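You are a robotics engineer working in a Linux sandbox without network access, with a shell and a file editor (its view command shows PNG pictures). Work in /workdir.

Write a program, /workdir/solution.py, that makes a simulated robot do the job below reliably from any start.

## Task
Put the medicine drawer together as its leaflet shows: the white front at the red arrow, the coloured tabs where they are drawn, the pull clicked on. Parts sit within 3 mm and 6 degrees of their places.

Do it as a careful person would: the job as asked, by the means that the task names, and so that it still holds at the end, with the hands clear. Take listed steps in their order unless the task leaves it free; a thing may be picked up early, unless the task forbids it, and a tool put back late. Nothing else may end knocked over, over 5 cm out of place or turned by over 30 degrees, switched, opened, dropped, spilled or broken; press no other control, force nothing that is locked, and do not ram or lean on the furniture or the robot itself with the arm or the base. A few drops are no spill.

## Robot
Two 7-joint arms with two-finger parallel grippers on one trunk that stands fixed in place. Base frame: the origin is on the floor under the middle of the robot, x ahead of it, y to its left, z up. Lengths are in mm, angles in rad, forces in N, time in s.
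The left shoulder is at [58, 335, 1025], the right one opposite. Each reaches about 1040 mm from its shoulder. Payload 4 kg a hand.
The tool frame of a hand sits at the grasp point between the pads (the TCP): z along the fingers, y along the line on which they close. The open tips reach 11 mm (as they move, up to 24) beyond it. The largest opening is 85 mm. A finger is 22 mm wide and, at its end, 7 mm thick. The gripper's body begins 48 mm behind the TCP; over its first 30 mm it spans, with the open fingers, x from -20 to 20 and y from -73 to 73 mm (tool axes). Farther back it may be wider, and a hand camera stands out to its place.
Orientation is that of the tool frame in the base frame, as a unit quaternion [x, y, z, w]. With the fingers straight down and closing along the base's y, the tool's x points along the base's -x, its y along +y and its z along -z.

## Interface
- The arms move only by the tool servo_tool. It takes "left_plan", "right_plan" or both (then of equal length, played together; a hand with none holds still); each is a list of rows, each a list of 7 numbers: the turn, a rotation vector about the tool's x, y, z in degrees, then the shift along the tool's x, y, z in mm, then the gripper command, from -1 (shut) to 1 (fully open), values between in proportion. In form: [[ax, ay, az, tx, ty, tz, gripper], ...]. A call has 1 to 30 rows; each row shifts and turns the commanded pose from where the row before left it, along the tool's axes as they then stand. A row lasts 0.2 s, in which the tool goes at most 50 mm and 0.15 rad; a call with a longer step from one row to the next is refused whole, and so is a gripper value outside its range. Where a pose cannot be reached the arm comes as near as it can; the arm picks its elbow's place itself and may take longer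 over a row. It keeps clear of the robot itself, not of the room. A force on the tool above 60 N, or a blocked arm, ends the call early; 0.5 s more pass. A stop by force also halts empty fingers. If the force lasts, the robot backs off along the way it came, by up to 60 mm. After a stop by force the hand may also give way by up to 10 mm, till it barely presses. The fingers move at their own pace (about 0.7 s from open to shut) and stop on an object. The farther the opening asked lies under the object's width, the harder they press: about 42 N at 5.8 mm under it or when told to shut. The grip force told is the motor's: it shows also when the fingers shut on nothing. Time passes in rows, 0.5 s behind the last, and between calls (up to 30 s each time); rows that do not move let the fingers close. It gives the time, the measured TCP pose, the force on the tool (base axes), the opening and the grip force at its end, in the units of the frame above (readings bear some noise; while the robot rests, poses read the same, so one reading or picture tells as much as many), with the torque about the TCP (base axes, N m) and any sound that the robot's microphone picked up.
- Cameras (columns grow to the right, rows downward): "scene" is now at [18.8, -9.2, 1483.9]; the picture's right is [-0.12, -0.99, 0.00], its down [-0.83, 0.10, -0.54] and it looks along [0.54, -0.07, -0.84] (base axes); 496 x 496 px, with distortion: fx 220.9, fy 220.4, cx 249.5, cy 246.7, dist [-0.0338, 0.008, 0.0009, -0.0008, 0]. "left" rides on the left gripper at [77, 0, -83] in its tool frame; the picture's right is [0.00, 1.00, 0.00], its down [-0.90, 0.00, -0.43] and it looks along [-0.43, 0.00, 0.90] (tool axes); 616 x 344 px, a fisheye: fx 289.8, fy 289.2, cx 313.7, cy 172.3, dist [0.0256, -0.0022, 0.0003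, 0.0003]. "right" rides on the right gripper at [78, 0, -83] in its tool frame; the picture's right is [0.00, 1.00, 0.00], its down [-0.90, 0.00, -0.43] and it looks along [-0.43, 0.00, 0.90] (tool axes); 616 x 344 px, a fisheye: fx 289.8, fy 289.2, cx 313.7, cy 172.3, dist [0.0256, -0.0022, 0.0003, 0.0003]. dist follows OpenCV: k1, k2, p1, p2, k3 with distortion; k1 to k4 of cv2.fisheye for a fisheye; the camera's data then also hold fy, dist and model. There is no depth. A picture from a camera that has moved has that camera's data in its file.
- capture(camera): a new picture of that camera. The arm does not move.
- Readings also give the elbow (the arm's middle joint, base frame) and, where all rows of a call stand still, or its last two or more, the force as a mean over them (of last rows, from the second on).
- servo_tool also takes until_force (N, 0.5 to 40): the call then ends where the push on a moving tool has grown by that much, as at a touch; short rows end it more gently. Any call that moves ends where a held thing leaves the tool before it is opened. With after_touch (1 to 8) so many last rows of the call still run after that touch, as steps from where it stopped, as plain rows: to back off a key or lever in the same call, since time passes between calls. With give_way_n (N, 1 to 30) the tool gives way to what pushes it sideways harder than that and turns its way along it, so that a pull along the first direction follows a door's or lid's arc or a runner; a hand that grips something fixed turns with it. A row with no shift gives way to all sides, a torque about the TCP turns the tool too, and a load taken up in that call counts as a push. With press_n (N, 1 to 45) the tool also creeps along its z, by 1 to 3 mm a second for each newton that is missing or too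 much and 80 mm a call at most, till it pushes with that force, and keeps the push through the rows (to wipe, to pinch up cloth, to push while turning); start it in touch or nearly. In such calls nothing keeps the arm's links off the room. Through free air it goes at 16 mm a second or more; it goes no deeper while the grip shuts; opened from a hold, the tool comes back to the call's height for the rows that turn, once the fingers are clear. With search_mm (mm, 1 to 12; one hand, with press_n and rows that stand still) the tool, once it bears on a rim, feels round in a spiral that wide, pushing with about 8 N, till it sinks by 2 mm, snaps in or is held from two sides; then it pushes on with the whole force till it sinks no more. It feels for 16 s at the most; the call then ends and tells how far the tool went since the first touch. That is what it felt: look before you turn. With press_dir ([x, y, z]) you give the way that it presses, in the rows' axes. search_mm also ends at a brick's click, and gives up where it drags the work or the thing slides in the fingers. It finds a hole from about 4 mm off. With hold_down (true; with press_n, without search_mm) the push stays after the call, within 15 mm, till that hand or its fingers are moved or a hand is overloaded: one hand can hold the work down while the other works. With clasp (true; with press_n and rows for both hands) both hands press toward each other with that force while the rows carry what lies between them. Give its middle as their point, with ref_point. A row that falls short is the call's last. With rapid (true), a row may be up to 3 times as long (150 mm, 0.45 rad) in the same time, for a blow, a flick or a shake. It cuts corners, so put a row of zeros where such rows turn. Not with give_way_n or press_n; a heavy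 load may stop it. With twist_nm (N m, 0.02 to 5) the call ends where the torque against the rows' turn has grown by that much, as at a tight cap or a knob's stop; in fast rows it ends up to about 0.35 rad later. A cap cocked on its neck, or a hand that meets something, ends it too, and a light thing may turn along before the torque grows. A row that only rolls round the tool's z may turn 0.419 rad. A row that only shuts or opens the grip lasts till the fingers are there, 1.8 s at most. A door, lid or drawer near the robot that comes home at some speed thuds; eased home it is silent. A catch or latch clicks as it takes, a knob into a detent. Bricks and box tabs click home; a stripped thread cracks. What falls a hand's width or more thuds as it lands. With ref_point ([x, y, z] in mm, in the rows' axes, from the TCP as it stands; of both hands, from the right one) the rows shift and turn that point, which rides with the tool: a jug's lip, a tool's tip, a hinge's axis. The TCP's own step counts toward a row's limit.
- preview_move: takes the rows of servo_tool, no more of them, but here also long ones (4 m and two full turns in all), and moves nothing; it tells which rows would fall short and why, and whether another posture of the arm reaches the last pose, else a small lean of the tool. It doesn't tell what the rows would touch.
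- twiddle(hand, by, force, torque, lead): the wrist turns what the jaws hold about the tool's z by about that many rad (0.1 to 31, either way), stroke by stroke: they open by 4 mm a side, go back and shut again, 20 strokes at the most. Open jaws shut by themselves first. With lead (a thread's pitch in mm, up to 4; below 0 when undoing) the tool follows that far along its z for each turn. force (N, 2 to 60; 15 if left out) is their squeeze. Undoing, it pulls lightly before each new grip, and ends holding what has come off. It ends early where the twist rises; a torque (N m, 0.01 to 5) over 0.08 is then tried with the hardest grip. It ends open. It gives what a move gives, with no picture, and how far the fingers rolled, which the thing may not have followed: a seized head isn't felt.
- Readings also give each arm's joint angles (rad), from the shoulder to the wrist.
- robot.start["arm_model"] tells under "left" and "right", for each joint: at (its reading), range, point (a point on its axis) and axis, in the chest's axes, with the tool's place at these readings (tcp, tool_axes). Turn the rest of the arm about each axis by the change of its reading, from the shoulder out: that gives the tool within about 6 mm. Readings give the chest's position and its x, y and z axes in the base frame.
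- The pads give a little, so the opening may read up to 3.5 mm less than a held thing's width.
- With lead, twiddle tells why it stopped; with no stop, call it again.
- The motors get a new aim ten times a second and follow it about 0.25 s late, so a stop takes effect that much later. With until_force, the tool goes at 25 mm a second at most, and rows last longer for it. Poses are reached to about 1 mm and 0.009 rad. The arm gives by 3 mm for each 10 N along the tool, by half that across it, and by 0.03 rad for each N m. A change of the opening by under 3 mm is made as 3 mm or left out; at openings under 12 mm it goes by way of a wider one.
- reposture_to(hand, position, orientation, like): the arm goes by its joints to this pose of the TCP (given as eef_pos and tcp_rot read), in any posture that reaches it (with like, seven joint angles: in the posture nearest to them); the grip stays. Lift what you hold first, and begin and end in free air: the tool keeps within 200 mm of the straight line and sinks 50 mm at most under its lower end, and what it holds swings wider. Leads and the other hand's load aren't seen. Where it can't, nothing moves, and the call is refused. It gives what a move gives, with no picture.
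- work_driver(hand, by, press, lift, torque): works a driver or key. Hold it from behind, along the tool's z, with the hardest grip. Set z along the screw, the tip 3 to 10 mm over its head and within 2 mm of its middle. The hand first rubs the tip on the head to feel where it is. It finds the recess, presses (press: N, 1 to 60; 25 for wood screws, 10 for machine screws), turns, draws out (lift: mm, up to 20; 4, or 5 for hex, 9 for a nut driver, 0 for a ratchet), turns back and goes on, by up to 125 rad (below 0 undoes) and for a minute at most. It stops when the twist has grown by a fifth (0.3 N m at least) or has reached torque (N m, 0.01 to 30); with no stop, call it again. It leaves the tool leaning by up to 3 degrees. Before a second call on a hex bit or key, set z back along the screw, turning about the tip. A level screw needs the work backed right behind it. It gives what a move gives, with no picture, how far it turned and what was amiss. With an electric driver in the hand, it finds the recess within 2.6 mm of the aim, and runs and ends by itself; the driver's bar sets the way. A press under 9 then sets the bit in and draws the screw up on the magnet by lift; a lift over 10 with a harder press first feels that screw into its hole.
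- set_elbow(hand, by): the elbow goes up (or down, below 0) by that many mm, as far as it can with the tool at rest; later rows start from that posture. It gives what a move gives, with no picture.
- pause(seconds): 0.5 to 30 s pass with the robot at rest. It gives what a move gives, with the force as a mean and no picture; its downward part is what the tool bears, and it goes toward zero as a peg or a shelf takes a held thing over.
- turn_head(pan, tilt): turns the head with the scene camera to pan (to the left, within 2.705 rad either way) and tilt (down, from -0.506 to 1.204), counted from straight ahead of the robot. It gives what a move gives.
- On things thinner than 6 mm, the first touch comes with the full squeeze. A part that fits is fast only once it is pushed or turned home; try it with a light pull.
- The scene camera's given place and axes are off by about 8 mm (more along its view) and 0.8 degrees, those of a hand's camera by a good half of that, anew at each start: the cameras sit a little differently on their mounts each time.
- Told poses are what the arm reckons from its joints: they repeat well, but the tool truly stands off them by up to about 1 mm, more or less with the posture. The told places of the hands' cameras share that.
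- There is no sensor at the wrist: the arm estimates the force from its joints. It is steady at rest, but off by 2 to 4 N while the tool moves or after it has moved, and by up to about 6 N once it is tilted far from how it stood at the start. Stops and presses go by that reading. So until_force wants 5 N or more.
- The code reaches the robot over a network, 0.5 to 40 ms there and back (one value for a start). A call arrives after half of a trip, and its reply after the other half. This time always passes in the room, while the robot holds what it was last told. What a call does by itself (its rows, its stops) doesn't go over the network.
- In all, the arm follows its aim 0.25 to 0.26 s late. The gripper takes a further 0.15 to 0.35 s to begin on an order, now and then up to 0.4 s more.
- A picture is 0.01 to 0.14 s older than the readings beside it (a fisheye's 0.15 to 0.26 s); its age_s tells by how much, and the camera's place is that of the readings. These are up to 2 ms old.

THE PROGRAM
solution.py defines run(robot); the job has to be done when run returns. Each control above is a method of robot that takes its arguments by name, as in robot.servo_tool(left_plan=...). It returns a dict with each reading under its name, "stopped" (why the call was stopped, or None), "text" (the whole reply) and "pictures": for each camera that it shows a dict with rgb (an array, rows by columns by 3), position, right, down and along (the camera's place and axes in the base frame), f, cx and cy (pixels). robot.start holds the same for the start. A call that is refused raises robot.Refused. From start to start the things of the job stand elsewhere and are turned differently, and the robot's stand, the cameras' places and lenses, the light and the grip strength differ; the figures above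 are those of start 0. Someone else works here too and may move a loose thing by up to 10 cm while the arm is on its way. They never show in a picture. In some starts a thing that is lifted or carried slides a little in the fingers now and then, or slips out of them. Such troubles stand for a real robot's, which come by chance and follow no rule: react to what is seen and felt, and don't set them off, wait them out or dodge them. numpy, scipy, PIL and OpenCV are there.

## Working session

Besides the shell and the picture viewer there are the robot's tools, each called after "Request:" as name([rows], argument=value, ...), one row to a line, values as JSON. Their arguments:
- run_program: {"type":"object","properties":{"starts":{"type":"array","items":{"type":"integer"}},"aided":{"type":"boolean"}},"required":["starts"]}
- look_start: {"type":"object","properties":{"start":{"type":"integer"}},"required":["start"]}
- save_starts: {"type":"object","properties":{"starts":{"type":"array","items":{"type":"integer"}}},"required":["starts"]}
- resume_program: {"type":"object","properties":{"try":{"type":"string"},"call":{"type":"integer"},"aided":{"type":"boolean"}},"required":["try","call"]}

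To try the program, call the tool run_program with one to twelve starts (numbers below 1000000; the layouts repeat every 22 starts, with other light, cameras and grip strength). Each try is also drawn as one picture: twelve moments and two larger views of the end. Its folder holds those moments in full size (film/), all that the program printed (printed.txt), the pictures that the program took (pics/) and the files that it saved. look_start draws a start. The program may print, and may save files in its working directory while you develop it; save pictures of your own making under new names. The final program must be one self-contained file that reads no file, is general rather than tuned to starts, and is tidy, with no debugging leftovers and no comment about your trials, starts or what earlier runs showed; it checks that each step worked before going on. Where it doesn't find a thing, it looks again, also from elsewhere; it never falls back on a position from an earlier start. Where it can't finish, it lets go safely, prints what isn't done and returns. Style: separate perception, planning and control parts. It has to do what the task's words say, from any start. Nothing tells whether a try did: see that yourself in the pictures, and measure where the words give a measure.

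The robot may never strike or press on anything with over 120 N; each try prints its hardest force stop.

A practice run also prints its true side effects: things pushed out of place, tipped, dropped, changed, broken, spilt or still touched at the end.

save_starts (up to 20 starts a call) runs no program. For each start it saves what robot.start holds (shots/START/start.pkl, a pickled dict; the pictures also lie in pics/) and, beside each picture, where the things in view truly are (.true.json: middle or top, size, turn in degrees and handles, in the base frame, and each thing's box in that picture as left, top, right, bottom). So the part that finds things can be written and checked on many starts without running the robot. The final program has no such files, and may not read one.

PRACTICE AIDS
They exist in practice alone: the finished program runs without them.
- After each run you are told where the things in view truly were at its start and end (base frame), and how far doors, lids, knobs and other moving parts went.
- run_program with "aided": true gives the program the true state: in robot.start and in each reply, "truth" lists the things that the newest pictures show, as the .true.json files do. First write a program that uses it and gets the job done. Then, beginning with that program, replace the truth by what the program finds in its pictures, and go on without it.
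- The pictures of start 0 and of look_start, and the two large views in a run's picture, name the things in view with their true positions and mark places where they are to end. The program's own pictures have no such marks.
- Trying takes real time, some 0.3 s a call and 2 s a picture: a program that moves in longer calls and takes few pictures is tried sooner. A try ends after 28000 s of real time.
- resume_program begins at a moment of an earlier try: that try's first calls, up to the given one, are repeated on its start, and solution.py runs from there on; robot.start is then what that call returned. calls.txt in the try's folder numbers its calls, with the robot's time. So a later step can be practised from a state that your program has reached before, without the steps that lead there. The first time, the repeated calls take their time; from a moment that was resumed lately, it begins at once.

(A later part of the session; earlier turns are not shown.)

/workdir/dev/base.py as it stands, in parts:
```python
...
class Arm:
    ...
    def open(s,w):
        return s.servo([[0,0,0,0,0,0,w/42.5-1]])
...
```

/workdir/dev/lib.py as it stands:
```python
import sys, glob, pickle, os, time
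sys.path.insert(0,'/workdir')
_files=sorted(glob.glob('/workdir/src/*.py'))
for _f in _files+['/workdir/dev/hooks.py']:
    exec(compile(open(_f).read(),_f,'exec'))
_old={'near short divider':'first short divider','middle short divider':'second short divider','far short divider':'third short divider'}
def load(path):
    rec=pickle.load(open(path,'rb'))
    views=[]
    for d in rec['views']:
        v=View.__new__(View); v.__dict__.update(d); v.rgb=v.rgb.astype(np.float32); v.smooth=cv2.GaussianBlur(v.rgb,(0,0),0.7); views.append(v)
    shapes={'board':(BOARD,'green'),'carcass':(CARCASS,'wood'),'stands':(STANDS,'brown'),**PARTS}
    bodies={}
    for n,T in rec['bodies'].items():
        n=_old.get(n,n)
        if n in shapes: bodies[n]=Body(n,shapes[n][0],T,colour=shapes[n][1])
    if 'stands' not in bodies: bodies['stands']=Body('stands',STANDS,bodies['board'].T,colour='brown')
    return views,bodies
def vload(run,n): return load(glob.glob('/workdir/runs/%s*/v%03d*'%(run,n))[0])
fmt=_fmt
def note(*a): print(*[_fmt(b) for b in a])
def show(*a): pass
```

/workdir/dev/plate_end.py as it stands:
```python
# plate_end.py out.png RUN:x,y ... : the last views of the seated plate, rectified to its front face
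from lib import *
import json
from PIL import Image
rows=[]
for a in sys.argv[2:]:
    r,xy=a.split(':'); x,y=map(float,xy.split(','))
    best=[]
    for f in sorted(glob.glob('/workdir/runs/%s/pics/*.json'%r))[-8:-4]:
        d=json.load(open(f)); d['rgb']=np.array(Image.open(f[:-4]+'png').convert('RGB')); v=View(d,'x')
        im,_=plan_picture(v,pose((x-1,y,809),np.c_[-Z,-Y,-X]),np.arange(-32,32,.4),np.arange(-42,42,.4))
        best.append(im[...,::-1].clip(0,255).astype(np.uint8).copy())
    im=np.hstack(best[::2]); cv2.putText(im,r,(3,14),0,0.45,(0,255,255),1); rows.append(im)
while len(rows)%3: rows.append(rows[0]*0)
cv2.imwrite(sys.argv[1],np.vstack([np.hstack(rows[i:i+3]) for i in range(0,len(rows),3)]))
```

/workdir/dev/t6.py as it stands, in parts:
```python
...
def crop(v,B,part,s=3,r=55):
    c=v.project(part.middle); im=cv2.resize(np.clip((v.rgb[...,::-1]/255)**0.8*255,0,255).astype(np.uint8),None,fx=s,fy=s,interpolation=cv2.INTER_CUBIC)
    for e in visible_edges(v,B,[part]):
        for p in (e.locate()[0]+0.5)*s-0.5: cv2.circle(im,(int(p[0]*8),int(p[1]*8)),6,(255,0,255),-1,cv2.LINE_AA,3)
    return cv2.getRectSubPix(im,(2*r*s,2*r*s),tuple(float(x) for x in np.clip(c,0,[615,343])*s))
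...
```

Request:
run_program(starts=[66,67,68,69,70,71,72,73,74,75,76,77])

```text
start 66: the program ran to its end; ended at 517 s after 264 calls; force stops 0; side effects: none; picture: runs/045_start66/film.png
truly, at the start (base frame, mm): drawer front middle [560.0, 225.0, 786.0], turned -90.0 degrees; drawer back middle [620.0, 225.0, 776.0], turned 90.0 degrees; long divider middle [680.0, -115.0, 774.0], turned 0.0 degrees; short divider middle [680.0, 225.0, 774.0], turned -90.0 degrees; red index tab middle [680.0, -180.0, 775.0], turned -90.0 degrees; short divider middle [800.0, 225.0, 774.0], turned -90.0 degrees; yellow index tab middle [740.0, -180.0, 775.0], turned -90.0 degrees; short divider middle [740.0, 225.0, 774.0], turned -90.0 degrees; blue index tab middle [800.0, -180.0, 775.0], turned -90.0 degrees; name plate middle [670.0, -248.0, 769.0], turned -90.0 degrees; teal pull middle [580.0, -205.0, 779.0], turned -90.0 degrees; folded green t-shirt middle [661.0, -425.0, 771.0], turned -89.0 degrees; folded green t-shirt middle [660.0, -434.0, 750.0], turned -91.0 degrees; medicine drawer carcass middle [690.0, 20.0, 778.0], turned -90.0 degrees; drawer parts board middle [680.0, 20.0, 760.0], turned -90.0 degrees
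truly, at the end (base frame, mm): drawer front middle [592.0, 19.0, 791.0], turned -90.0 degrees; drawer back middle [792.0, 20.0, 781.0], turned 90.0 degrees; long divider middle [692.0, 20.0, 779.0], turned 0.0 degrees; short divider middle [742.0, 21.0, 779.0], turned -90.0 degrees; red index tab middle [642.0, 55.0, 804.0], turned -89.0 degrees; short divider middle [642.0, 19.0, 779.0], turned -90.0 degrees; yellow index tab middle [693.0, -17.0, 804.0], turned -89.0 degrees; short divider middle [692.0, 19.0, 779.0], turned -90.0 degrees; blue index tab middle [742.0, 56.0, 804.0], turned -90.0 degrees; name plate middle [583.0, 18.0, 809.0], turned -89.0 degrees; teal pull middle [582.0, 19.0, 806.0], turned -89.0 degrees; plaster pack middle [565.0, 420.0, 748.0], turned -87.0 degrees; folded green t-shirt middle [661.0, -425.0, 771.0], turned -89.0 degrees; gauze pack middle [640.0, 415.0, 748.0], turned -94.0 degrees; folded green t-shirt middle [660.0, -434.0, 750.0], turned -91.0 degrees; ointment pack middle [715.0, 420.0, 748.0], turned -88.0 degrees
The drawer is put together.

start 67: the program ran to its end; ended at 441 s after 266 calls; force stops 0; side effects: none; picture: runs/045_start67/film.png
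truly, at the start (base frame, mm): drawer front middle [560.0, 225.0, 786.0], turned -90.0 degrees; drawer back middle [620.0, 225.0, 776.0], turned 90.0 degrees; long divider middle [680.0, -115.0, 774.0], turned 0.0 degrees; short divider middle [680.0, 225.0, 774.0], turned -90.0 degrees; red index tab middle [680.0, -180.0, 775.0], turned -90.0 degrees; short divider middle [800.0, 225.0, 774.0], turned -90.0 degrees; yellow index tab middle [740.0, -180.0, 775.0], turned -90.0 degrees; short divider middle [740.0, 225.0, 774.0], turned -90.0 degrees; blue index tab middle [800.0, -180.0, 775.0], turned -90.0 degrees; name plate middle [670.0, -248.0, 769.0], turned -90.0 degrees; teal pull middle [580.0, -205.0, 779.0], turned -90.0 degrees; folded green t-shirt middle [661.0, -425.0, 771.0], turned -89.0 degrees; folded green t-shirt middle [660.0, -434.0, 750.0], turned -91.0 degrees; medicine drawer carcass middle [690.0, 20.0, 778.0], turned -90.0 degrees; drawer parts board middle [680.0, 20.0, 760.0], turned -90.0 degrees
truly, at the end (base frame, mm): drawer front middle [592.0, 19.0, 791.0], turned -90.0 degrees; drawer back middle [792.0, 20.0, 781.0], turned 90.0 degrees; long divider middle [692.0, 19.0, 779.0], turned 0.0 degrees; short divider middle [742.0, 19.0, 779.0], turned -90.0 degrees; red index tab middle [642.0, 55.0, 804.0], turned -90.0 degrees; short divider middle [642.0, 19.0, 779.0], turned -90.0 degrees; yellow index tab middle [692.0, -16.0, 804.0], turned -90.0 degrees; short divider middle [692.0, 19.0, 779.0], turned -90.0 degrees; blue index tab middle [742.0, 56.0, 804.0], turned -90.0 degrees; name plate middle [583.0, 19.0, 809.0], turned -90.0 degrees; teal pull middle [582.0, 19.0, 806.0], turned -90.0 degrees; plaster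 pack middle [565.0, 420.0, 748.0], turned -87.0 degrees; folded green t-shirt middle [661.0, -425.0, 771.0], turned -89.0 degrees; gauze pack middle [640.0, 415.0, 748.0], turned -94.0 degrees; folded green t-shirt middle [660.0, -434.0, 750.0], turned -91.0 degrees; ointment pack middle [715.0, 420.0, 748.0], turned -88.0 degrees
The drawer is put together.

start 68: the program ran to its end; ended at 751 s after 342 calls; force stops 0; side effects: none; picture: runs/045_start68/film.png
truly, at the start (base frame, mm): drawer front middle [560.0, 225.0, 786.0], turned -90.0 degrees; drawer back middle [620.0, 225.0, 776.0], turned 90.0 degrees; long divider middle [680.0, -115.0, 774.0], turned 0.0 degrees; short divider middle [680.0, 225.0, 774.0], turned -90.0 degrees; red index tab middle [680.0, -180.0, 775.0], turned -90.0 degrees; short divider middle [800.0, 225.0, 774.0], turned -90.0 degrees; yellow index tab middle [740.0, -180.0, 775.0], turned -90.0 degrees; short divider middle [740.0, 225.0, 774.0], turned -90.0 degrees; blue index tab middle [800.0, -180.0, 775.0], turned -90.0 degrees; name plate middle [670.0, -248.0, 769.0], turned -90.0 degrees; teal pull middle [580.0, -205.0, 779.0], turned -90.0 degrees; folded green t-shirt middle [661.0, -425.0, 771.0], turned -89.0 degrees; folded green t-shirt middle [660.0, -434.0, 750.0], turned -91.0 degrees; medicine drawer carcass middle [690.0, 20.0, 778.0], turned -90.0 degrees; drawer parts board middle [680.0, 20.0, 760.0], turned -90.0 degrees; plaster pack middle [565.0, 420.0, 748.0], turned -87.0 degrees
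truly, at the end (base frame, mm): drawer front middle [590.0, 19.0, 791.0], turned -90.0 degrees; drawer back middle [791.0, 20.0, 781.0], turned 90.0 degrees; long divider middle [691.0, 19.0, 779.0], turned 0.0 degrees; short divider middle [741.0, 19.0, 779.0], turned -90.0 degrees; red index tab middle [641.0, 55.0, 804.0], turned -89.0 degrees; short divider middle [641.0, 19.0, 779.0], turned -90.0 degrees; yellow index tab middle [691.0, -16.0, 804.0], turned -90.0 degrees; short divider middle [691.0, 19.0, 779.0], turned -90.0 degrees; blue index tab middle [740.0, 57.0, 804.0], turned -90.0 degrees; name plate middle [581.0, 19.0, 809.0], turned -90.0 degrees; teal pull middle [580.0, 19.0, 806.0], turned -90.0 degrees; plaster pack middle [565.0, 420.0, 748.0], turned -87.0 degrees; folded green t-shirt middle [661.0, -425.0, 771.0], turned -89.0 degrees; gauze pack middle [640.0, 415.0, 748.0], turned -94.0 degrees; folded green t-shirt middle [660.0, -434.0, 750.0], turned -91.0 degrees; ointment pack middle [715.0, 420.0, 748.0], turned -88.0 degrees
Try 1 for the back: the part slipped out of the fingers.
Try 2 for the back: the part slipped out of the fingers.
Try 3 for the back: there is no way to hold the back.
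The drawer is put together.

start 69: the program ran to its end; ended at 417 s after 260 calls; force stops 0; side effects: none; picture: runs/045_start69/film.png
truly, at the start (base frame, mm): drawer front middle [560.0, 225.0, 786.0], turned -90.0 degrees; drawer back middle [620.0, 225.0, 776.0], turned 90.0 degrees; long divider middle [680.0, -115.0, 774.0], turned 0.0 degrees; short divider middle [680.0, 225.0, 774.0], turned -90.0 degrees; red index tab middle [680.0, -180.0, 775.0], turned -90.0 degrees; short divider middle [800.0, 225.0, 774.0], turned -90.0 degrees; yellow index tab middle [740.0, -180.0, 775.0], turned -90.0 degrees; short divider middle [740.0, 225.0, 774.0], turned -90.0 degrees; blue index tab middle [800.0, -180.0, 775.0], turned -90.0 degrees; name plate middle [670.0, -248.0, 769.0], turned -90.0 degrees; teal pull middle [580.0, -205.0, 779.0], turned -90.0 degrees; folded green t-shirt middle [661.0, -425.0, 771.0], turned -89.0 degrees; folded green t-shirt middle [660.0, -434.0, 750.0], turned -91.0 degrees; medicine drawer carcass middle [690.0, 20.0, 778.0], turned -90.0 degrees; drawer parts board middle [680.0, 20.0, 760.0], turned -90.0 degrees
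truly, at the end (base frame, mm): drawer front middle [591.0, 18.0, 791.0], turned -90.0 degrees; drawer back middle [792.0, 19.0, 781.0], turned 90.0 degrees; long divider middle [691.0, 19.0, 779.0], turned 0.0 degrees; short divider middle [741.0, 20.0, 779.0], turned -90.0 degrees; red index tab middle [641.0, 55.0, 804.0], turned -89.0 degrees; short divider middle [642.0, 19.0, 779.0], turned -90.0 degrees; yellow index tab middle [692.0, -16.0, 804.0], turned -90.0 degrees; short divider middle [692.0, 19.0, 779.0], turned -90.0 degrees; blue index tab middle [740.0, 56.0, 804.0], turned -90.0 degrees; name plate middle [582.0, 18.0, 809.0], turned -89.0 degrees; teal pull middle [581.0, 18.0, 806.0], turned -90.0 degrees; plaster pack middle [565.0, 420.0, 748.0], turned -87.0 degrees; folded green t-shirt middle [661.0, -425.0, 771.0], turned -89.0 degrees; gauze pack middle [640.0, 415.0, 748.0], turned -94.0 degrees; folded green t-shirt middle [660.0, -434.0, 750.0], turned -91.0 degrees; ointment pack middle [715.0, 420.0, 748.0], turned -88.0 degrees
The drawer is put together.

start 70: the program ran to its end; ended at 991 s after 412 calls; force stops 0; side effects: none; picture: runs/045_start70/film.png
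truly, at the start (base frame, mm): drawer front middle [560.0, 225.0, 786.0], turned -90.0 degrees; drawer back middle [620.0, 225.0, 776.0], turned 90.0 degrees; long divider middle [680.0, -115.0, 774.0], turned 0.0 degrees; short divider middle [680.0, 225.0, 774.0], turned -90.0 degrees; red index tab middle [680.0, -180.0, 775.0], turned -90.0 degrees; short divider middle [800.0, 225.0, 774.0], turned -90.0 degrees; yellow index tab middle [740.0, -180.0, 775.0], turned -90.0 degrees; short divider middle [740.0, 225.0, 774.0], turned -90.0 degrees; blue index tab middle [800.0, -180.0, 775.0], turned -90.0 degrees; name plate middle [670.0, -248.0, 769.0], turned -90.0 degrees; teal pull middle [549.0, -202.0, 771.0], turned -46.0 degrees; medicine drawer carcass middle [690.0, 20.0, 778.0], turned -90.0 degrees; plaster pack middle [565.0, 420.0, 748.0], turned -87.0 degrees; drawer parts board middle [680.0, 20.0, 760.0], turned -90.0 degrees; gauze pack middle [640.0, 415.0, 748.0], turned -94.0 degrees; folded green t-shirt middle [661.0, -425.0, 771.0], turned -89.0 degrees
truly, at the end (base frame, mm): drawer front middle [594.0, 18.0, 791.0], turned -89.0 degrees; drawer back middle [794.0, 20.0, 781.0], turned 91.0 degrees; long divider middle [694.0, 19.0, 779.0], turned 1.0 degrees; short divider middle [744.0, 19.0, 779.0], turned -89.0 degrees; red index tab middle [644.0, 55.0, 804.0], turned -88.0 degrees; short divider middle [644.0, 18.0, 779.0], turned -89.0 degrees; yellow index tab middle [695.0, -17.0, 804.0], turned -89.0 degrees; short divider middle [694.0, 18.0, 779.0], turned -89.0 degrees; blue index tab middle [744.0, 55.0, 804.0], turned -90.0 degrees; name plate middle [585.0, 18.0, 809.0], turned -89.0 degrees; teal pull middle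 [584.0, 18.0, 806.0], turned -89.0 degrees; plaster pack middle [565.0, 420.0, 748.0], turned -87.0 degrees; folded green t-shirt middle [661.0, -425.0, 771.0], turned -89.0 degrees; gauze pack middle [640.0, 415.0, 748.0], turned -94.0 degrees; folded green t-shirt middle [660.0, -434.0, 750.0], turned -91.0 degrees; ointment pack middle [715.0, 420.0, 748.0], turned -88.0 degrees
Try 1 for the first short divider: the part slipped out of the fingers.
Try 1 for the name plate: the part slipped out of the fingers.
Try 2 for the name plate: the part slipped out of the fingers.
Try 3 for the name plate: the fingers did not get hold of the name plate.
The drawer is put together.

start 71: the program ran to its end; ended at 550 s after 272 calls; force stops 0; side effects: none; picture: runs/045_start71/film.png
truly, at the start (base frame, mm): drawer front middle [560.0, 275.0, 786.0], turned -90.0 degrees; drawer back middle [620.0, 275.0, 776.0], turned 90.0 degrees; long divider middle [680.0, -65.0, 774.0], turned 0.0 degrees; short divider middle [680.0, 275.0, 774.0], turned -90.0 degrees; red index tab middle [680.0, -130.0, 775.0], turned -90.0 degrees; short divider middle [800.0, 275.0, 774.0], turned -90.0 degrees; yellow index tab middle [740.0, -130.0, 775.0], turned -90.0 degrees; short divider middle [740.0, 275.0, 774.0], turned -90.0 degrees; blue index tab middle [800.0, -130.0, 775.0], turned -90.0 degrees; name plate middle [670.0, -198.0, 769.0], turned -90.0 degrees; teal pull middle [561.0, -173.0, 771.0], turned -67.0 degrees; folded green t-shirt middle [661.0, -375.0, 771.0], turned -89.0 degrees; folded green t-shirt middle [660.0, -384.0, 750.0], turned -91.0 degrees; medicine drawer carcass middle [690.0, 70.0, 778.0], turned -90.0 degrees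; drawer parts board middle [680.0, 70.0, 760.0], turned -90.0 degrees
truly, at the end (base frame, mm): drawer front middle [589.0, 68.0, 791.0], turned -90.0 degrees; drawer back middle [790.0, 70.0, 781.0], turned 91.0 degrees; long divider middle [689.0, 69.0, 779.0], turned 1.0 degrees; short divider middle [739.0, 70.0, 779.0], turned -90.0 degrees; red index tab middle [639.0, 106.0, 804.0], turned -89.0 degrees; short divider middle [640.0, 69.0, 779.0], turned -89.0 degrees; yellow index tab middle [690.0, 33.0, 804.0], turned -89.0 degrees; short divider middle [690.0, 70.0, 779.0], turned -89.0 degrees; blue index tab middle [739.0, 107.0, 804.0], turned -90.0 degrees; name plate middle [580.0, 69.0, 809.0], turned -90.0 degrees; teal pull middle [579.0, 68.0, 806.0], turned -90.0 degrees; plaster pack middle [565.0, 470.0, 748.0], turned -87.0 degrees; folded green t-shirt middle [661.0, -375.0, 771.0], turned -89.0 degrees; gauze pack middle [640.0, 465.0, 748.0], turned -94.0 degrees; folded green t-shirt middle [660.0, -384.0, 750.0], turned -91.0 degrees; ointment pack middle [715.0, 470.0, 748.0], turned -88.0 degrees
The drawer is put together.

start 72: the program ran to its end; ended at 597 s after 301 calls; force stops 0; side effects: none; picture: runs/045_start72/film.png
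truly, at the start (base frame, mm): drawer front middle [560.0, 175.0, 786.0], turned -90.0 degrees; drawer back middle [620.0, 175.0, 776.0], turned 90.0 degrees; long divider middle [680.0, -165.0, 774.0], turned 0.0 degrees; short divider middle [680.0, 175.0, 774.0], turned -90.0 degrees; red index tab middle [680.0, -230.0, 775.0], turned -90.0 degrees; short divider middle [800.0, 175.0, 774.0], turned -90.0 degrees; yellow index tab middle [740.0, -230.0, 775.0], turned -90.0 degrees; short divider middle [740.0, 175.0, 774.0], turned -90.0 degrees; blue index tab middle [800.0, -230.0, 775.0], turned -90.0 degrees; name plate middle [670.0, -298.0, 769.0], turned -90.0 degrees; teal pull middle [576.0, -217.0, 775.0], turned -117.0 degrees; medicine drawer carcass middle [690.0, -30.0, 778.0], turned -90.0 degrees; plaster pack middle [565.0, 370.0, 748.0], turned -87.0 degrees; drawer parts board middle [680.0, -30.0, 760.0], turned -90.0 degrees; gauze pack middle [640.0, 365.0, 748.0], turned -94.0 degrees
truly, at the end (base frame, mm): drawer front middle [590.0, -29.0, 791.0], turned -90.0 degrees; drawer back middle [791.0, -30.0, 781.0], turned 90.0 degrees; long divider middle [691.0, -30.0, 779.0], turned 0.0 degrees; short divider middle [741.0, -29.0, 779.0], turned -90.0 degrees; red index tab middle [641.0, 6.0, 804.0], turned -89.0 degrees; short divider middle [641.0, -30.0, 779.0], turned -90.0 degrees; yellow index tab middle [691.0, -65.0, 804.0], turned -90.0 degrees; short divider middle [691.0, -30.0, 779.0], turned -90.0 degrees; blue index tab middle [741.0, 7.0, 804.0], turned -90.0 degrees; name plate middle [581.0, -29.0, 809.0], turned -90.0 degrees; teal pull middle [580.0, -29.0, 806.0], turned -90.0 degrees; plaster pack middle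 [565.0, 370.0, 748.0], turned -87.0 degrees; folded green t-shirt middle [661.0, -475.0, 771.0], turned -89.0 degrees; gauze pack middle [640.0, 365.0, 748.0], turned -94.0 degrees; folded green t-shirt middle [660.0, -484.0, 750.0], turned -91.0 degrees; ointment pack middle [715.0, 370.0, 748.0], turned -88.0 degrees
Try 1 for the pull: the fingers did not get hold of the pull.
The drawer is put together.

start 73: the program ran to its end; ended at 445 s after 266 calls; force stops 0; side effects: none; picture: runs/045_start73/film.png
truly, at the start (base frame, mm): drawer front middle [560.0, 225.0, 786.0], turned -90.0 degrees; drawer back middle [620.0, 225.0, 776.0], turned 90.0 degrees; long divider middle [680.0, -115.0, 774.0], turned 0.0 degrees; short divider middle [680.0, 225.0, 774.0], turned -90.0 degrees; red index tab middle [680.0, -180.0, 775.0], turned -90.0 degrees; short divider middle [800.0, 225.0, 774.0], turned -90.0 degrees; yellow index tab middle [740.0, -180.0, 775.0], turned -90.0 degrees; short divider middle [740.0, 225.0, 774.0], turned -90.0 degrees; blue index tab middle [800.0, -180.0, 775.0], turned -90.0 degrees; name plate middle [670.0, -248.0, 769.0], turned -90.0 degrees; teal pull middle [580.0, -205.0, 779.0], turned -90.0 degrees; folded green t-shirt middle [661.0, -425.0, 771.0], turned -89.0 degrees; medicine drawer carcass middle [690.0, 20.0, 778.0], turned -90.0 degrees; drawer parts board middle [680.0, 20.0, 760.0], turned -90.0 degrees; folded green t-shirt middle [660.0, -434.0, 750.0], turned -91.0 degrees; plaster pack middle [565.0, 420.0, 748.0], turned -87.0 degrees
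truly, at the end (base frame, mm): drawer front middle [593.0, 18.0, 791.0], turned -90.0 degrees; drawer back middle [792.0, 18.0, 781.0], turned 90.0 degrees; long divider middle [692.0, 18.0, 779.0], turned 0.0 degrees; short divider middle [742.0, 18.0, 779.0], turned -90.0 degrees; red index tab middle [643.0, 54.0, 804.0], turned -89.0 degrees; short divider middle [643.0, 18.0, 779.0], turned -90.0 degrees; yellow index tab middle [692.0, -17.0, 804.0], turned -89.0 degrees; short divider middle [692.0, 18.0, 779.0], turned -90.0 degrees; blue index tab middle [742.0, 54.0, 804.0], turned -90.0 degrees; name plate middle [583.0, 17.0, 809.0], turned -90.0 degrees; teal pull middle [582.0, 18.0, 806.0], turned -90.0 degrees; plaster pack middle [565.0, 420.0, 748.0], turned -87.0 degrees; folded green t-shirt middle [661.0, -425.0, 771.0], turned -89.0 degrees; gauze pack middle [640.0, 415.0, 748.0], turned -94.0 degrees; folded green t-shirt middle [660.0, -434.0, 750.0], turned -91.0 degrees; ointment pack middle [715.0, 420.0, 748.0], turned -88.0 degrees
The drawer is put together.

start 74: the program ran to its end; ended at 612 s after 328 calls; force stops 0; side effects: none; picture: runs/045_start74/film.png
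truly, at the start (base frame, mm): drawer front middle [560.0, 225.0, 786.0], turned -90.0 degrees; drawer back middle [620.0, 225.0, 776.0], turned 90.0 degrees; long divider middle [680.0, -115.0, 774.0], turned 0.0 degrees; short divider middle [680.0, 225.0, 774.0], turned -90.0 degrees; red index tab middle [680.0, -180.0, 775.0], turned -90.0 degrees; short divider middle [800.0, 225.0, 774.0], turned -90.0 degrees; yellow index tab middle [740.0, -180.0, 775.0], turned -90.0 degrees; short divider middle [740.0, 225.0, 774.0], turned -90.0 degrees; blue index tab middle [800.0, -180.0, 775.0], turned -90.0 degrees; name plate middle [670.0, -248.0, 769.0], turned -90.0 degrees; teal pull middle [580.0, -205.0, 779.0], turned -90.0 degrees; medicine drawer carcass middle [690.0, 20.0, 778.0], turned -90.0 degrees; drawer parts board middle [680.0, 20.0, 760.0], turned -90.0 degrees; plaster pack middle [565.0, 420.0, 748.0], turned -87.0 degrees; gauze pack middle [640.0, 415.0, 748.0], turned -94.0 degrees; folded green t-shirt middle [661.0, -425.0, 771.0], turned -89.0 degrees
truly, at the end (base frame, mm): drawer front middle [592.0, 19.0, 791.0], turned -90.0 degrees; drawer back middle [792.0, 20.0, 781.0], turned 90.0 degrees; long divider middle [692.0, 19.0, 779.0], turned 0.0 degrees; short divider middle [742.0, 20.0, 779.0], turned -90.0 degrees; red index tab middle [642.0, 55.0, 804.0], turned -88.0 degrees; short divider middle [642.0, 19.0, 779.0], turned -90.0 degrees; yellow index tab middle [693.0, -17.0, 804.0], turned -89.0 degrees; short divider middle [692.0, 19.0, 779.0], turned -90.0 degrees; blue index tab middle [742.0, 56.0, 804.0], turned -90.0 degrees; name plate middle [582.0, 19.0, 809.0], turned -90.0 degrees; teal pull middle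 [582.0, 19.0, 806.0], turned -90.0 degrees; plaster pack middle [565.0, 420.0, 748.0], turned -87.0 degrees; folded green t-shirt middle [661.0, -425.0, 771.0], turned -89.0 degrees; gauze pack middle [640.0, 415.0, 748.0], turned -94.0 degrees; folded green t-shirt middle [660.0, -434.0, 750.0], turned -91.0 degrees; ointment pack middle [715.0, 420.0, 748.0], turned -88.0 degrees
Try 1 for the back: the part slipped out of the fingers.
Try 1 for the red tab: the part slipped out of the fingers.
The drawer is put together.

start 75: the program ran to its end; ended at 498 s after 277 calls; force stops 0; side effects: none; picture: runs/045_start75/film.png
truly, at the start (base frame, mm): drawer front middle [560.0, 275.0, 786.0], turned -90.0 degrees; drawer back middle [620.0, 275.0, 776.0], turned 90.0 degrees; long divider middle [680.0, -65.0, 774.0], turned 0.0 degrees; short divider middle [680.0, 275.0, 774.0], turned -90.0 degrees; red index tab middle [680.0, -130.0, 775.0], turned -90.0 degrees; short divider middle [800.0, 275.0, 774.0], turned -90.0 degrees; yellow index tab middle [740.0, -130.0, 775.0], turned -90.0 degrees; short divider middle [740.0, 275.0, 774.0], turned -90.0 degrees; blue index tab middle [800.0, -130.0, 775.0], turned -90.0 degrees; name plate middle [670.0, -198.0, 769.0], turned -90.0 degrees; teal pull middle [604.0, -115.0, 776.0], turned 94.0 degrees; medicine drawer carcass middle [690.0, 70.0, 778.0], turned -90.0 degrees; drawer parts board middle [680.0, 70.0, 760.0], turned -90.0 degrees; folded green t-shirt middle [661.0, -375.0, 771.0], turned -89.0 degrees
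truly, at the end (base frame, mm): drawer front middle [591.0, 70.0, 791.0], turned -90.0 degrees; drawer back middle [792.0, 69.0, 781.0], turned 90.0 degrees; long divider middle [691.0, 70.0, 779.0], turned 0.0 degrees; short divider middle [742.0, 70.0, 779.0], turned -90.0 degrees; red index tab middle [642.0, 107.0, 804.0], turned -89.0 degrees; short divider middle [642.0, 70.0, 779.0], turned -90.0 degrees; yellow index tab middle [692.0, 34.0, 804.0], turned -90.0 degrees; short divider middle [692.0, 70.0, 779.0], turned -90.0 degrees; blue index tab middle [742.0, 107.0, 804.0], turned -91.0 degrees; name plate middle [582.0, 70.0, 809.0], turned -90.0 degrees; teal pull middle [581.0, 70.0, 806.0], turned -90.0 degrees; plaster pack middle [565.0, 470.0, 748.0], turned -87.0 degrees; folded green t-shirt middle [661.0, -375.0, 771.0], turned -89.0 degrees; gauze pack middle [640.0, 465.0, 748.0], turned -94.0 degrees; folded green t-shirt middle [660.0, -384.0, 750.0], turned -91.0 degrees; ointment pack middle [715.0, 470.0, 748.0], turned -88.0 degrees
The drawer is put together.

start 76: the program ran to its end; ended at 537 s after 306 calls; force stops 0; side effects: none; picture: runs/045_start76/film.png
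truly, at the start (base frame, mm): drawer front middle [560.0, 225.0, 786.0], turned -90.0 degrees; drawer back middle [620.0, 225.0, 776.0], turned 90.0 degrees; long divider middle [680.0, -115.0, 774.0], turned 0.0 degrees; short divider middle [680.0, 225.0, 774.0], turned -90.0 degrees; red index tab middle [680.0, -180.0, 775.0], turned -90.0 degrees; short divider middle [800.0, 225.0, 774.0], turned -90.0 degrees; yellow index tab middle [740.0, -180.0, 775.0], turned -90.0 degrees; short divider middle [740.0, 225.0, 774.0], turned -90.0 degrees; blue index tab middle [800.0, -180.0, 775.0], turned -90.0 degrees; name plate middle [670.0, -248.0, 769.0], turned -90.0 degrees; teal pull middle [580.0, -205.0, 779.0], turned -90.0 degrees; medicine drawer carcass middle [690.0, 20.0, 778.0], turned -90.0 degrees; drawer parts board middle [680.0, 20.0, 760.0], turned -90.0 degrees; plaster pack middle [565.0, 420.0, 748.0], turned -87.0 degrees; gauze pack middle [640.0, 415.0, 748.0], turned -94.0 degrees; ointment pack middle [715.0, 420.0, 748.0], turned -88.0 degrees
truly, at the end (base frame, mm): drawer front middle [591.0, 18.0, 791.0], turned -90.0 degrees; drawer back middle [792.0, 18.0, 781.0], turned 90.0 degrees; long divider middle [691.0, 18.0, 779.0], turned 0.0 degrees; short divider middle [742.0, 18.0, 779.0], turned -90.0 degrees; red index tab middle [642.0, 55.0, 804.0], turned -90.0 degrees; short divider middle [642.0, 17.0, 779.0], turned -90.0 degrees; yellow index tab middle [692.0, -19.0, 804.0], turned -90.0 degrees; short divider middle [692.0, 18.0, 779.0], turned -90.0 degrees; blue index tab middle [742.0, 55.0, 804.0], turned -91.0 degrees; name plate middle [582.0, 17.0, 809.0], turned -90.0 degrees; teal pull middle [581.0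, 18.0, 806.0], turned -90.0 degrees; plaster pack middle [565.0, 420.0, 748.0], turned -87.0 degrees; folded green t-shirt middle [661.0, -425.0, 771.0], turned -89.0 degrees; gauze pack middle [640.0, 415.0, 748.0], turned -94.0 degrees; folded green t-shirt middle [660.0, -434.0, 750.0], turned -91.0 degrees; ointment pack middle [715.0, 420.0, 748.0], turned -88.0 degrees
Try 1 for the third short divider: the part slipped out of the fingers.
The drawer is put together.

start 77: the program ran to its end; ended at 536 s after 288 calls; force stops 0; side effects: none; picture: runs/045_start77/film.png
truly, at the start (base frame, mm): drawer front middle [560.0, 225.0, 786.0], turned -90.0 degrees; drawer back middle [620.0, 225.0, 776.0], turned 90.0 degrees; long divider middle [680.0, -115.0, 774.0], turned 0.0 degrees; short divider middle [680.0, 225.0, 774.0], turned -90.0 degrees; red index tab middle [680.0, -180.0, 775.0], turned -90.0 degrees; short divider middle [800.0, 225.0, 774.0], turned -90.0 degrees; yellow index tab middle [740.0, -180.0, 775.0], turned -90.0 degrees; short divider middle [740.0, 225.0, 774.0], turned -90.0 degrees; blue index tab middle [800.0, -180.0, 775.0], turned -90.0 degrees; name plate middle [670.0, -248.0, 769.0], turned -90.0 degrees; teal pull middle [562.0, -169.0, 771.0], turned 78.0 degrees; plaster pack middle [565.0, 420.0, 748.0], turned -87.0 degrees; gauze pack middle [640.0, 415.0, 748.0], turned -94.0 degrees
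truly, at the end (base frame, mm): drawer front middle [591.0, 19.0, 791.0], turned -90.0 degrees; drawer back middle [791.0, 19.0, 781.0], turned 90.0 degrees; long divider middle [691.0, 19.0, 779.0], turned 0.0 degrees; short divider middle [740.0, 19.0, 779.0], turned -90.0 degrees; red index tab middle [641.0, 56.0, 804.0], turned -89.0 degrees; short divider middle [641.0, 19.0, 779.0], turned -90.0 degrees; yellow index tab middle [691.0, -17.0, 804.0], turned -90.0 degrees; short divider middle [691.0, 19.0, 779.0], turned -90.0 degrees; blue index tab middle [741.0, 57.0, 804.0], turned -91.0 degrees; name plate middle [582.0, 19.0, 809.0], turned -91.0 degrees; teal pull middle [581.0, 20.0, 806.0], turned -91.0 degrees; plaster pack middle [565.0, 420.0, 748.0], turned -87.0 degrees; folded green t-shirt middle [661.0, -425.0, 771.0], turned -89.0 degrees; gauze pack middle [640.0, 415.0, 748.0], turned -94.0 degrees; folded green t-shirt middle [660.0, -433.0, 750.0], turned -91.0 degrees; ointment pack middle [715.0, 420.0, 748.0], turned -88.0 degrees
The drawer is put together.
```

```bash
cd /workdir/dev && python3 - <<'E'
from lib import *
import json
from PIL import Image
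nom=np.array([(-100,0),(100,0),(0,0),(50,0),(-50,36),(-50,0),(0,-36),(0,0),(50,36),(-108.75,0),(-110,0)])
R={66:[592,19,792,20,692,20,742,21,642,55,642,19,693,-17,692,19,742,56,583,18,582,19],
67:[592,19,792,20,692,19,742,19,642,55,642,19,692,-16,692,19,742,56,583,19,582,19],
68:[590,19,791,20,691,19,741,19,641,55,641,19,691,-16,691,19,740,57,581,19,580,19],
69:[591,18,792,19,691,19,741,20,641,55,642,19,692,-16,692,19,740,56,582,18,581,18],
70:[594,18,794,20,694,19,744,19,644,55,644,18,695,-17,694,18,744,55,585,18,584,18],
71:[589,68,790,70,689,69,739,70,639,106,640,69,690,33,690,70,739,107,580,69,579,68],
72:[590,-29,791,-30,691,-30,741,-29,641,6,641,-30,691,-65,691,-30,741,7,581,-29,580,-29],
73:[593,18,792,18,692,18,742,18,643,54,643,18,692,-17,692,18,742,54,583,17,582,18],
74:[592,19,792,20,692,19,742,20,642,55,642,19,693,-17,692,19,742,56,582,19,582,19],
75:[591,70,792,69,691,70,742,70,642,107,642,70,692,34,692,70,742,107,582,70,581,70],
76:[591,18,792,18,691,18,742,18,642,55,642,17,692,-19,692,18,742,55,582,17,581,18],
77:[591,19,791,19,691,19,740,19,641,56,641,19,691,-17,691,19,741,57,582,19,581,20]}
for s,v in R.items():
    p=np.reshape(v,(-1,2))@[1,1j]; q=nom@[1,1j]; r=np.vdot(q-q.mean(),p-p.mean()); r/=abs(r); c=p.mean()-r*q.mean()
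    print(s,'drawer at %.1f %.1f turned %.1f'%(c.real,c.imag,np.degrees(np.angle(r))),'worst part %.1f mm'%np.abs(p-c-r*q).max())
fs=sorted(glob.glob('/workdir/runs/045_start70/pics/*.png'))[-4:]
W=Image.new('RGB',(1232,688))
for i,f in enumerate(fs): W.paste(Image.open(f),(616*(i%2),344*(i//2)))
W.save('/tmp/e70.png')
E
python3 plate_end.py /tmp/pe.png 045_start66:583,18 045_start67:583,19 045_start68:581,19 045_start69:582,18 045_start70:585,18 045_start71:580,69 045_start72:581,-29 045_start73:583,17 045_start74:582,19 045_start75:582,70 045_start76:582,17 045_start77:582,19; cd ..; cmp solution.py old/final_3.py && echo final_3
```

```text
66 drawer at 692.1 19.5 turned 0.5 worst part 1.0 mm
67 drawer at 692.0 19.4 turned 0.2 worst part 0.7 mm
68 drawer at 690.6 19.5 turned 0.3 worst part 1.3 mm
69 drawer at 691.3 19.2 turned 0.5 worst part 1.3 mm
70 drawer at 694.1 18.8 turned 0.5 worst part 0.8 mm
71 drawer at 689.4 69.6 turned 0.6 worst part 0.9 mm
72 drawer at 690.7 -29.5 turned -0.1 worst part 1.0 mm
73 drawer at 692.3 18.0 turned 0.1 worst part 1.0 mm
74 drawer at 692.0 19.4 turned 0.3 worst part 1.3 mm
75 drawer at 691.6 70.1 turned -0.1 worst part 1.1 mm
76 drawer at 691.6 18.0 turned 0.1 worst part 1.2 mm
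77 drawer at 690.9 19.4 turned 0.0 worst part 1.6 mm
final_3
```

View /tmp/e70.png

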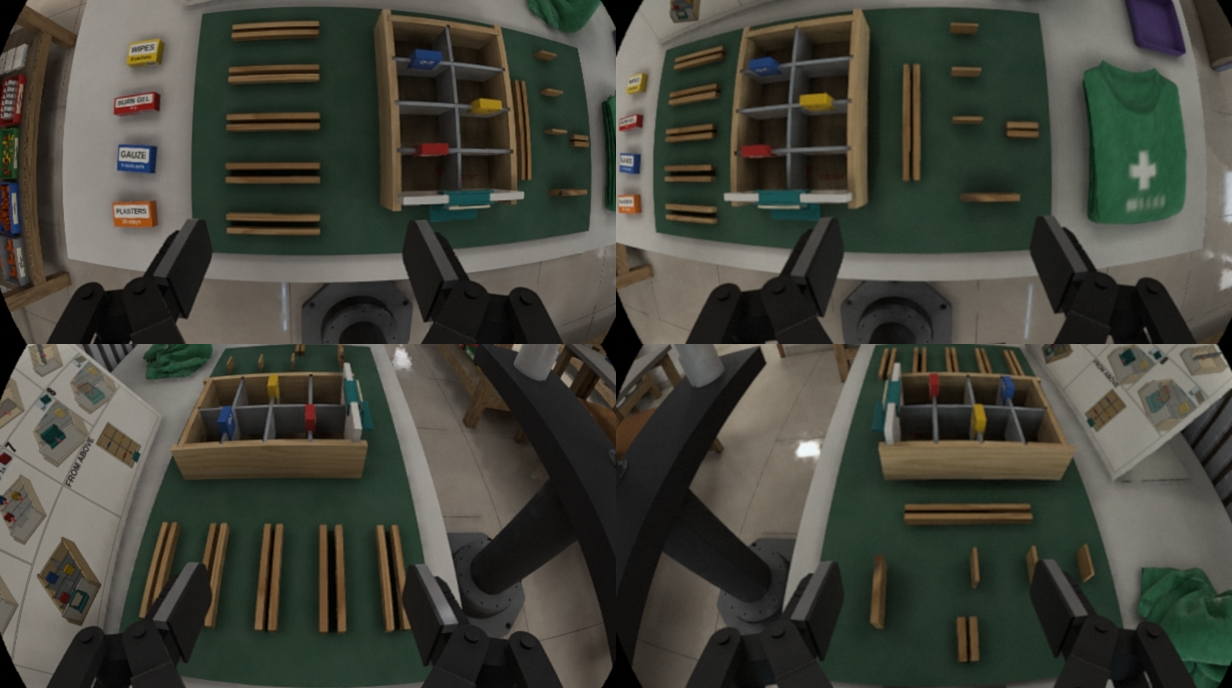

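View /tmp/pe.png

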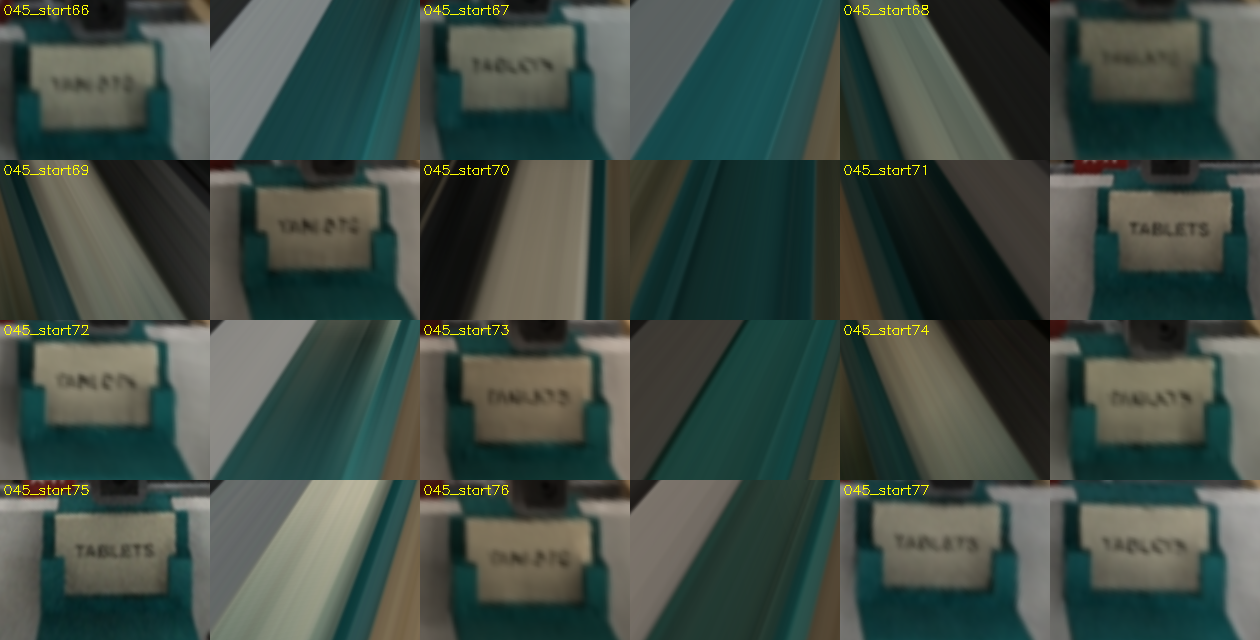

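```bash
cd /workdir && python3 - <<'E'
import glob
from PIL import Image, ImageDraw
fs=sorted(glob.glob('runs/045_start70/pics/*.png'))[-8:-4]
W=Image.new('RGB',(1848,1032))
for i,f in enumerate(fs):
    im=Image.open(f).convert('RGB').crop((154,86,462,258)).resize((924,516),Image.LANCZOS); ImageDraw.Draw(im).text((5,5),f[-14:],fill='yellow'); W.paste(im,(924*(i%2),516*(i//2)))
W.save('/tmp/e70b.png')
E
```

```text
(no output)
```

View /tmp/e70b.png

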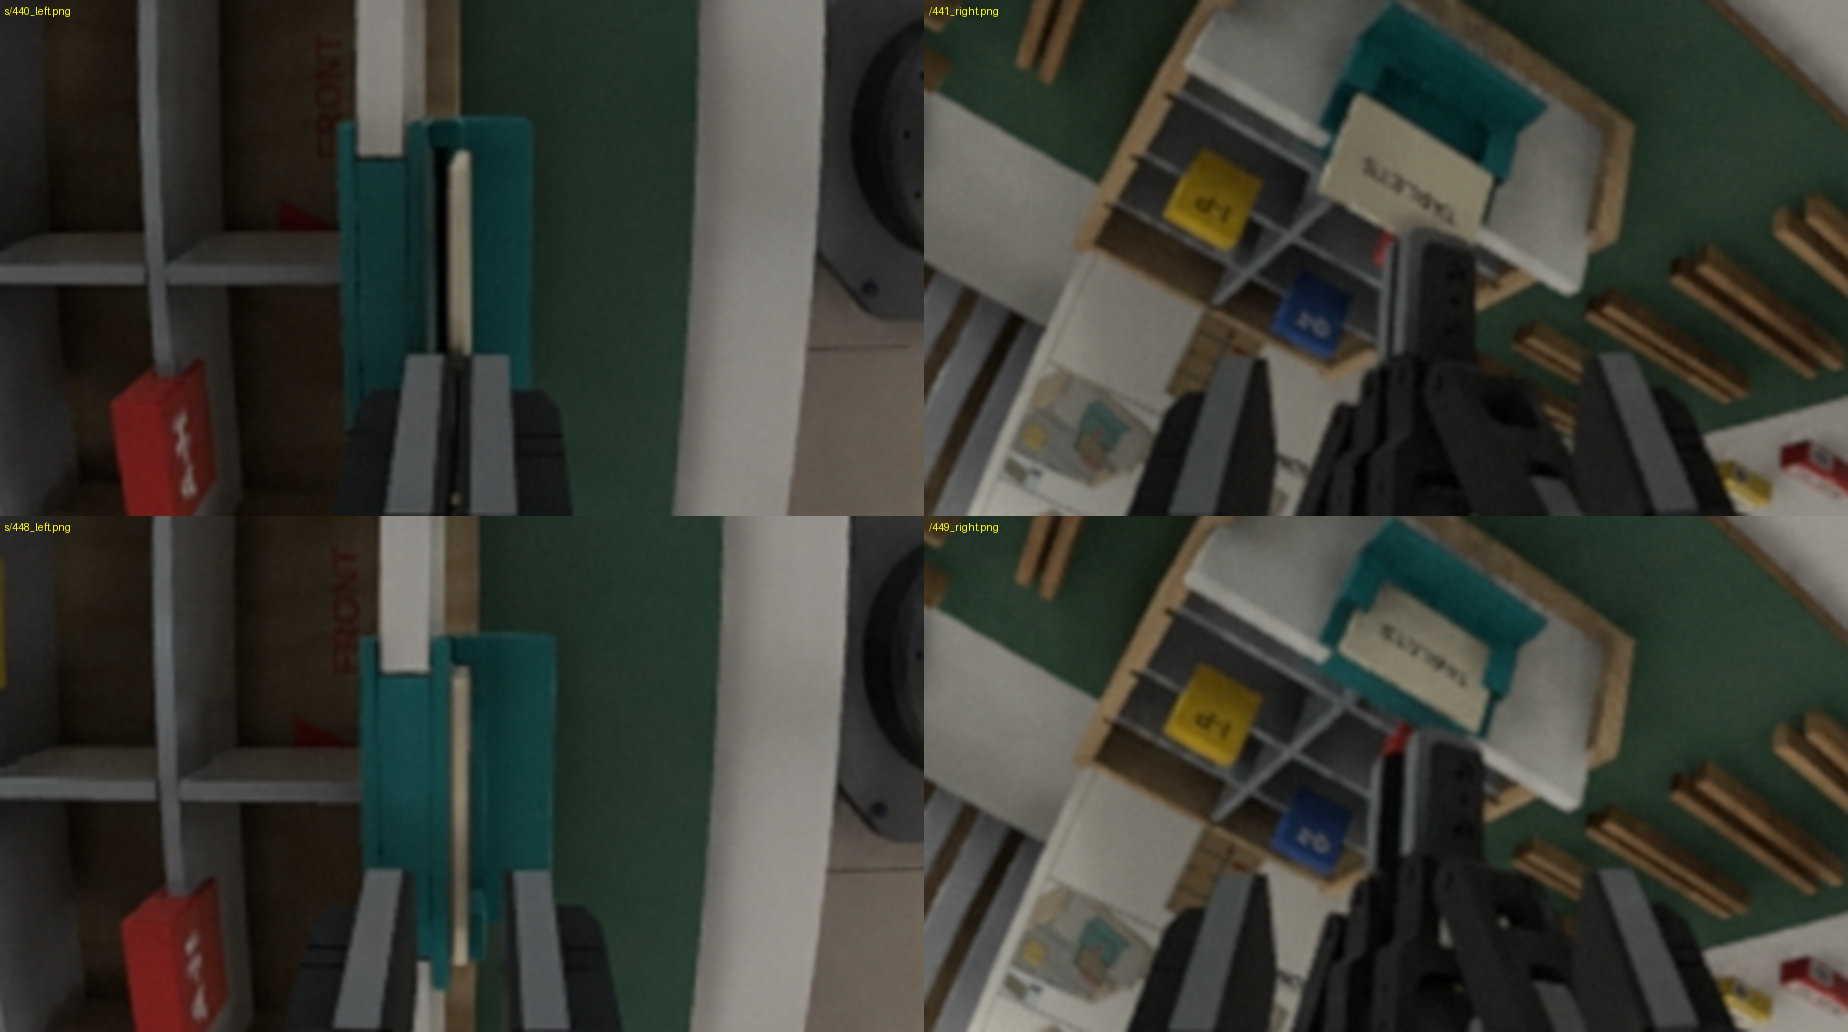

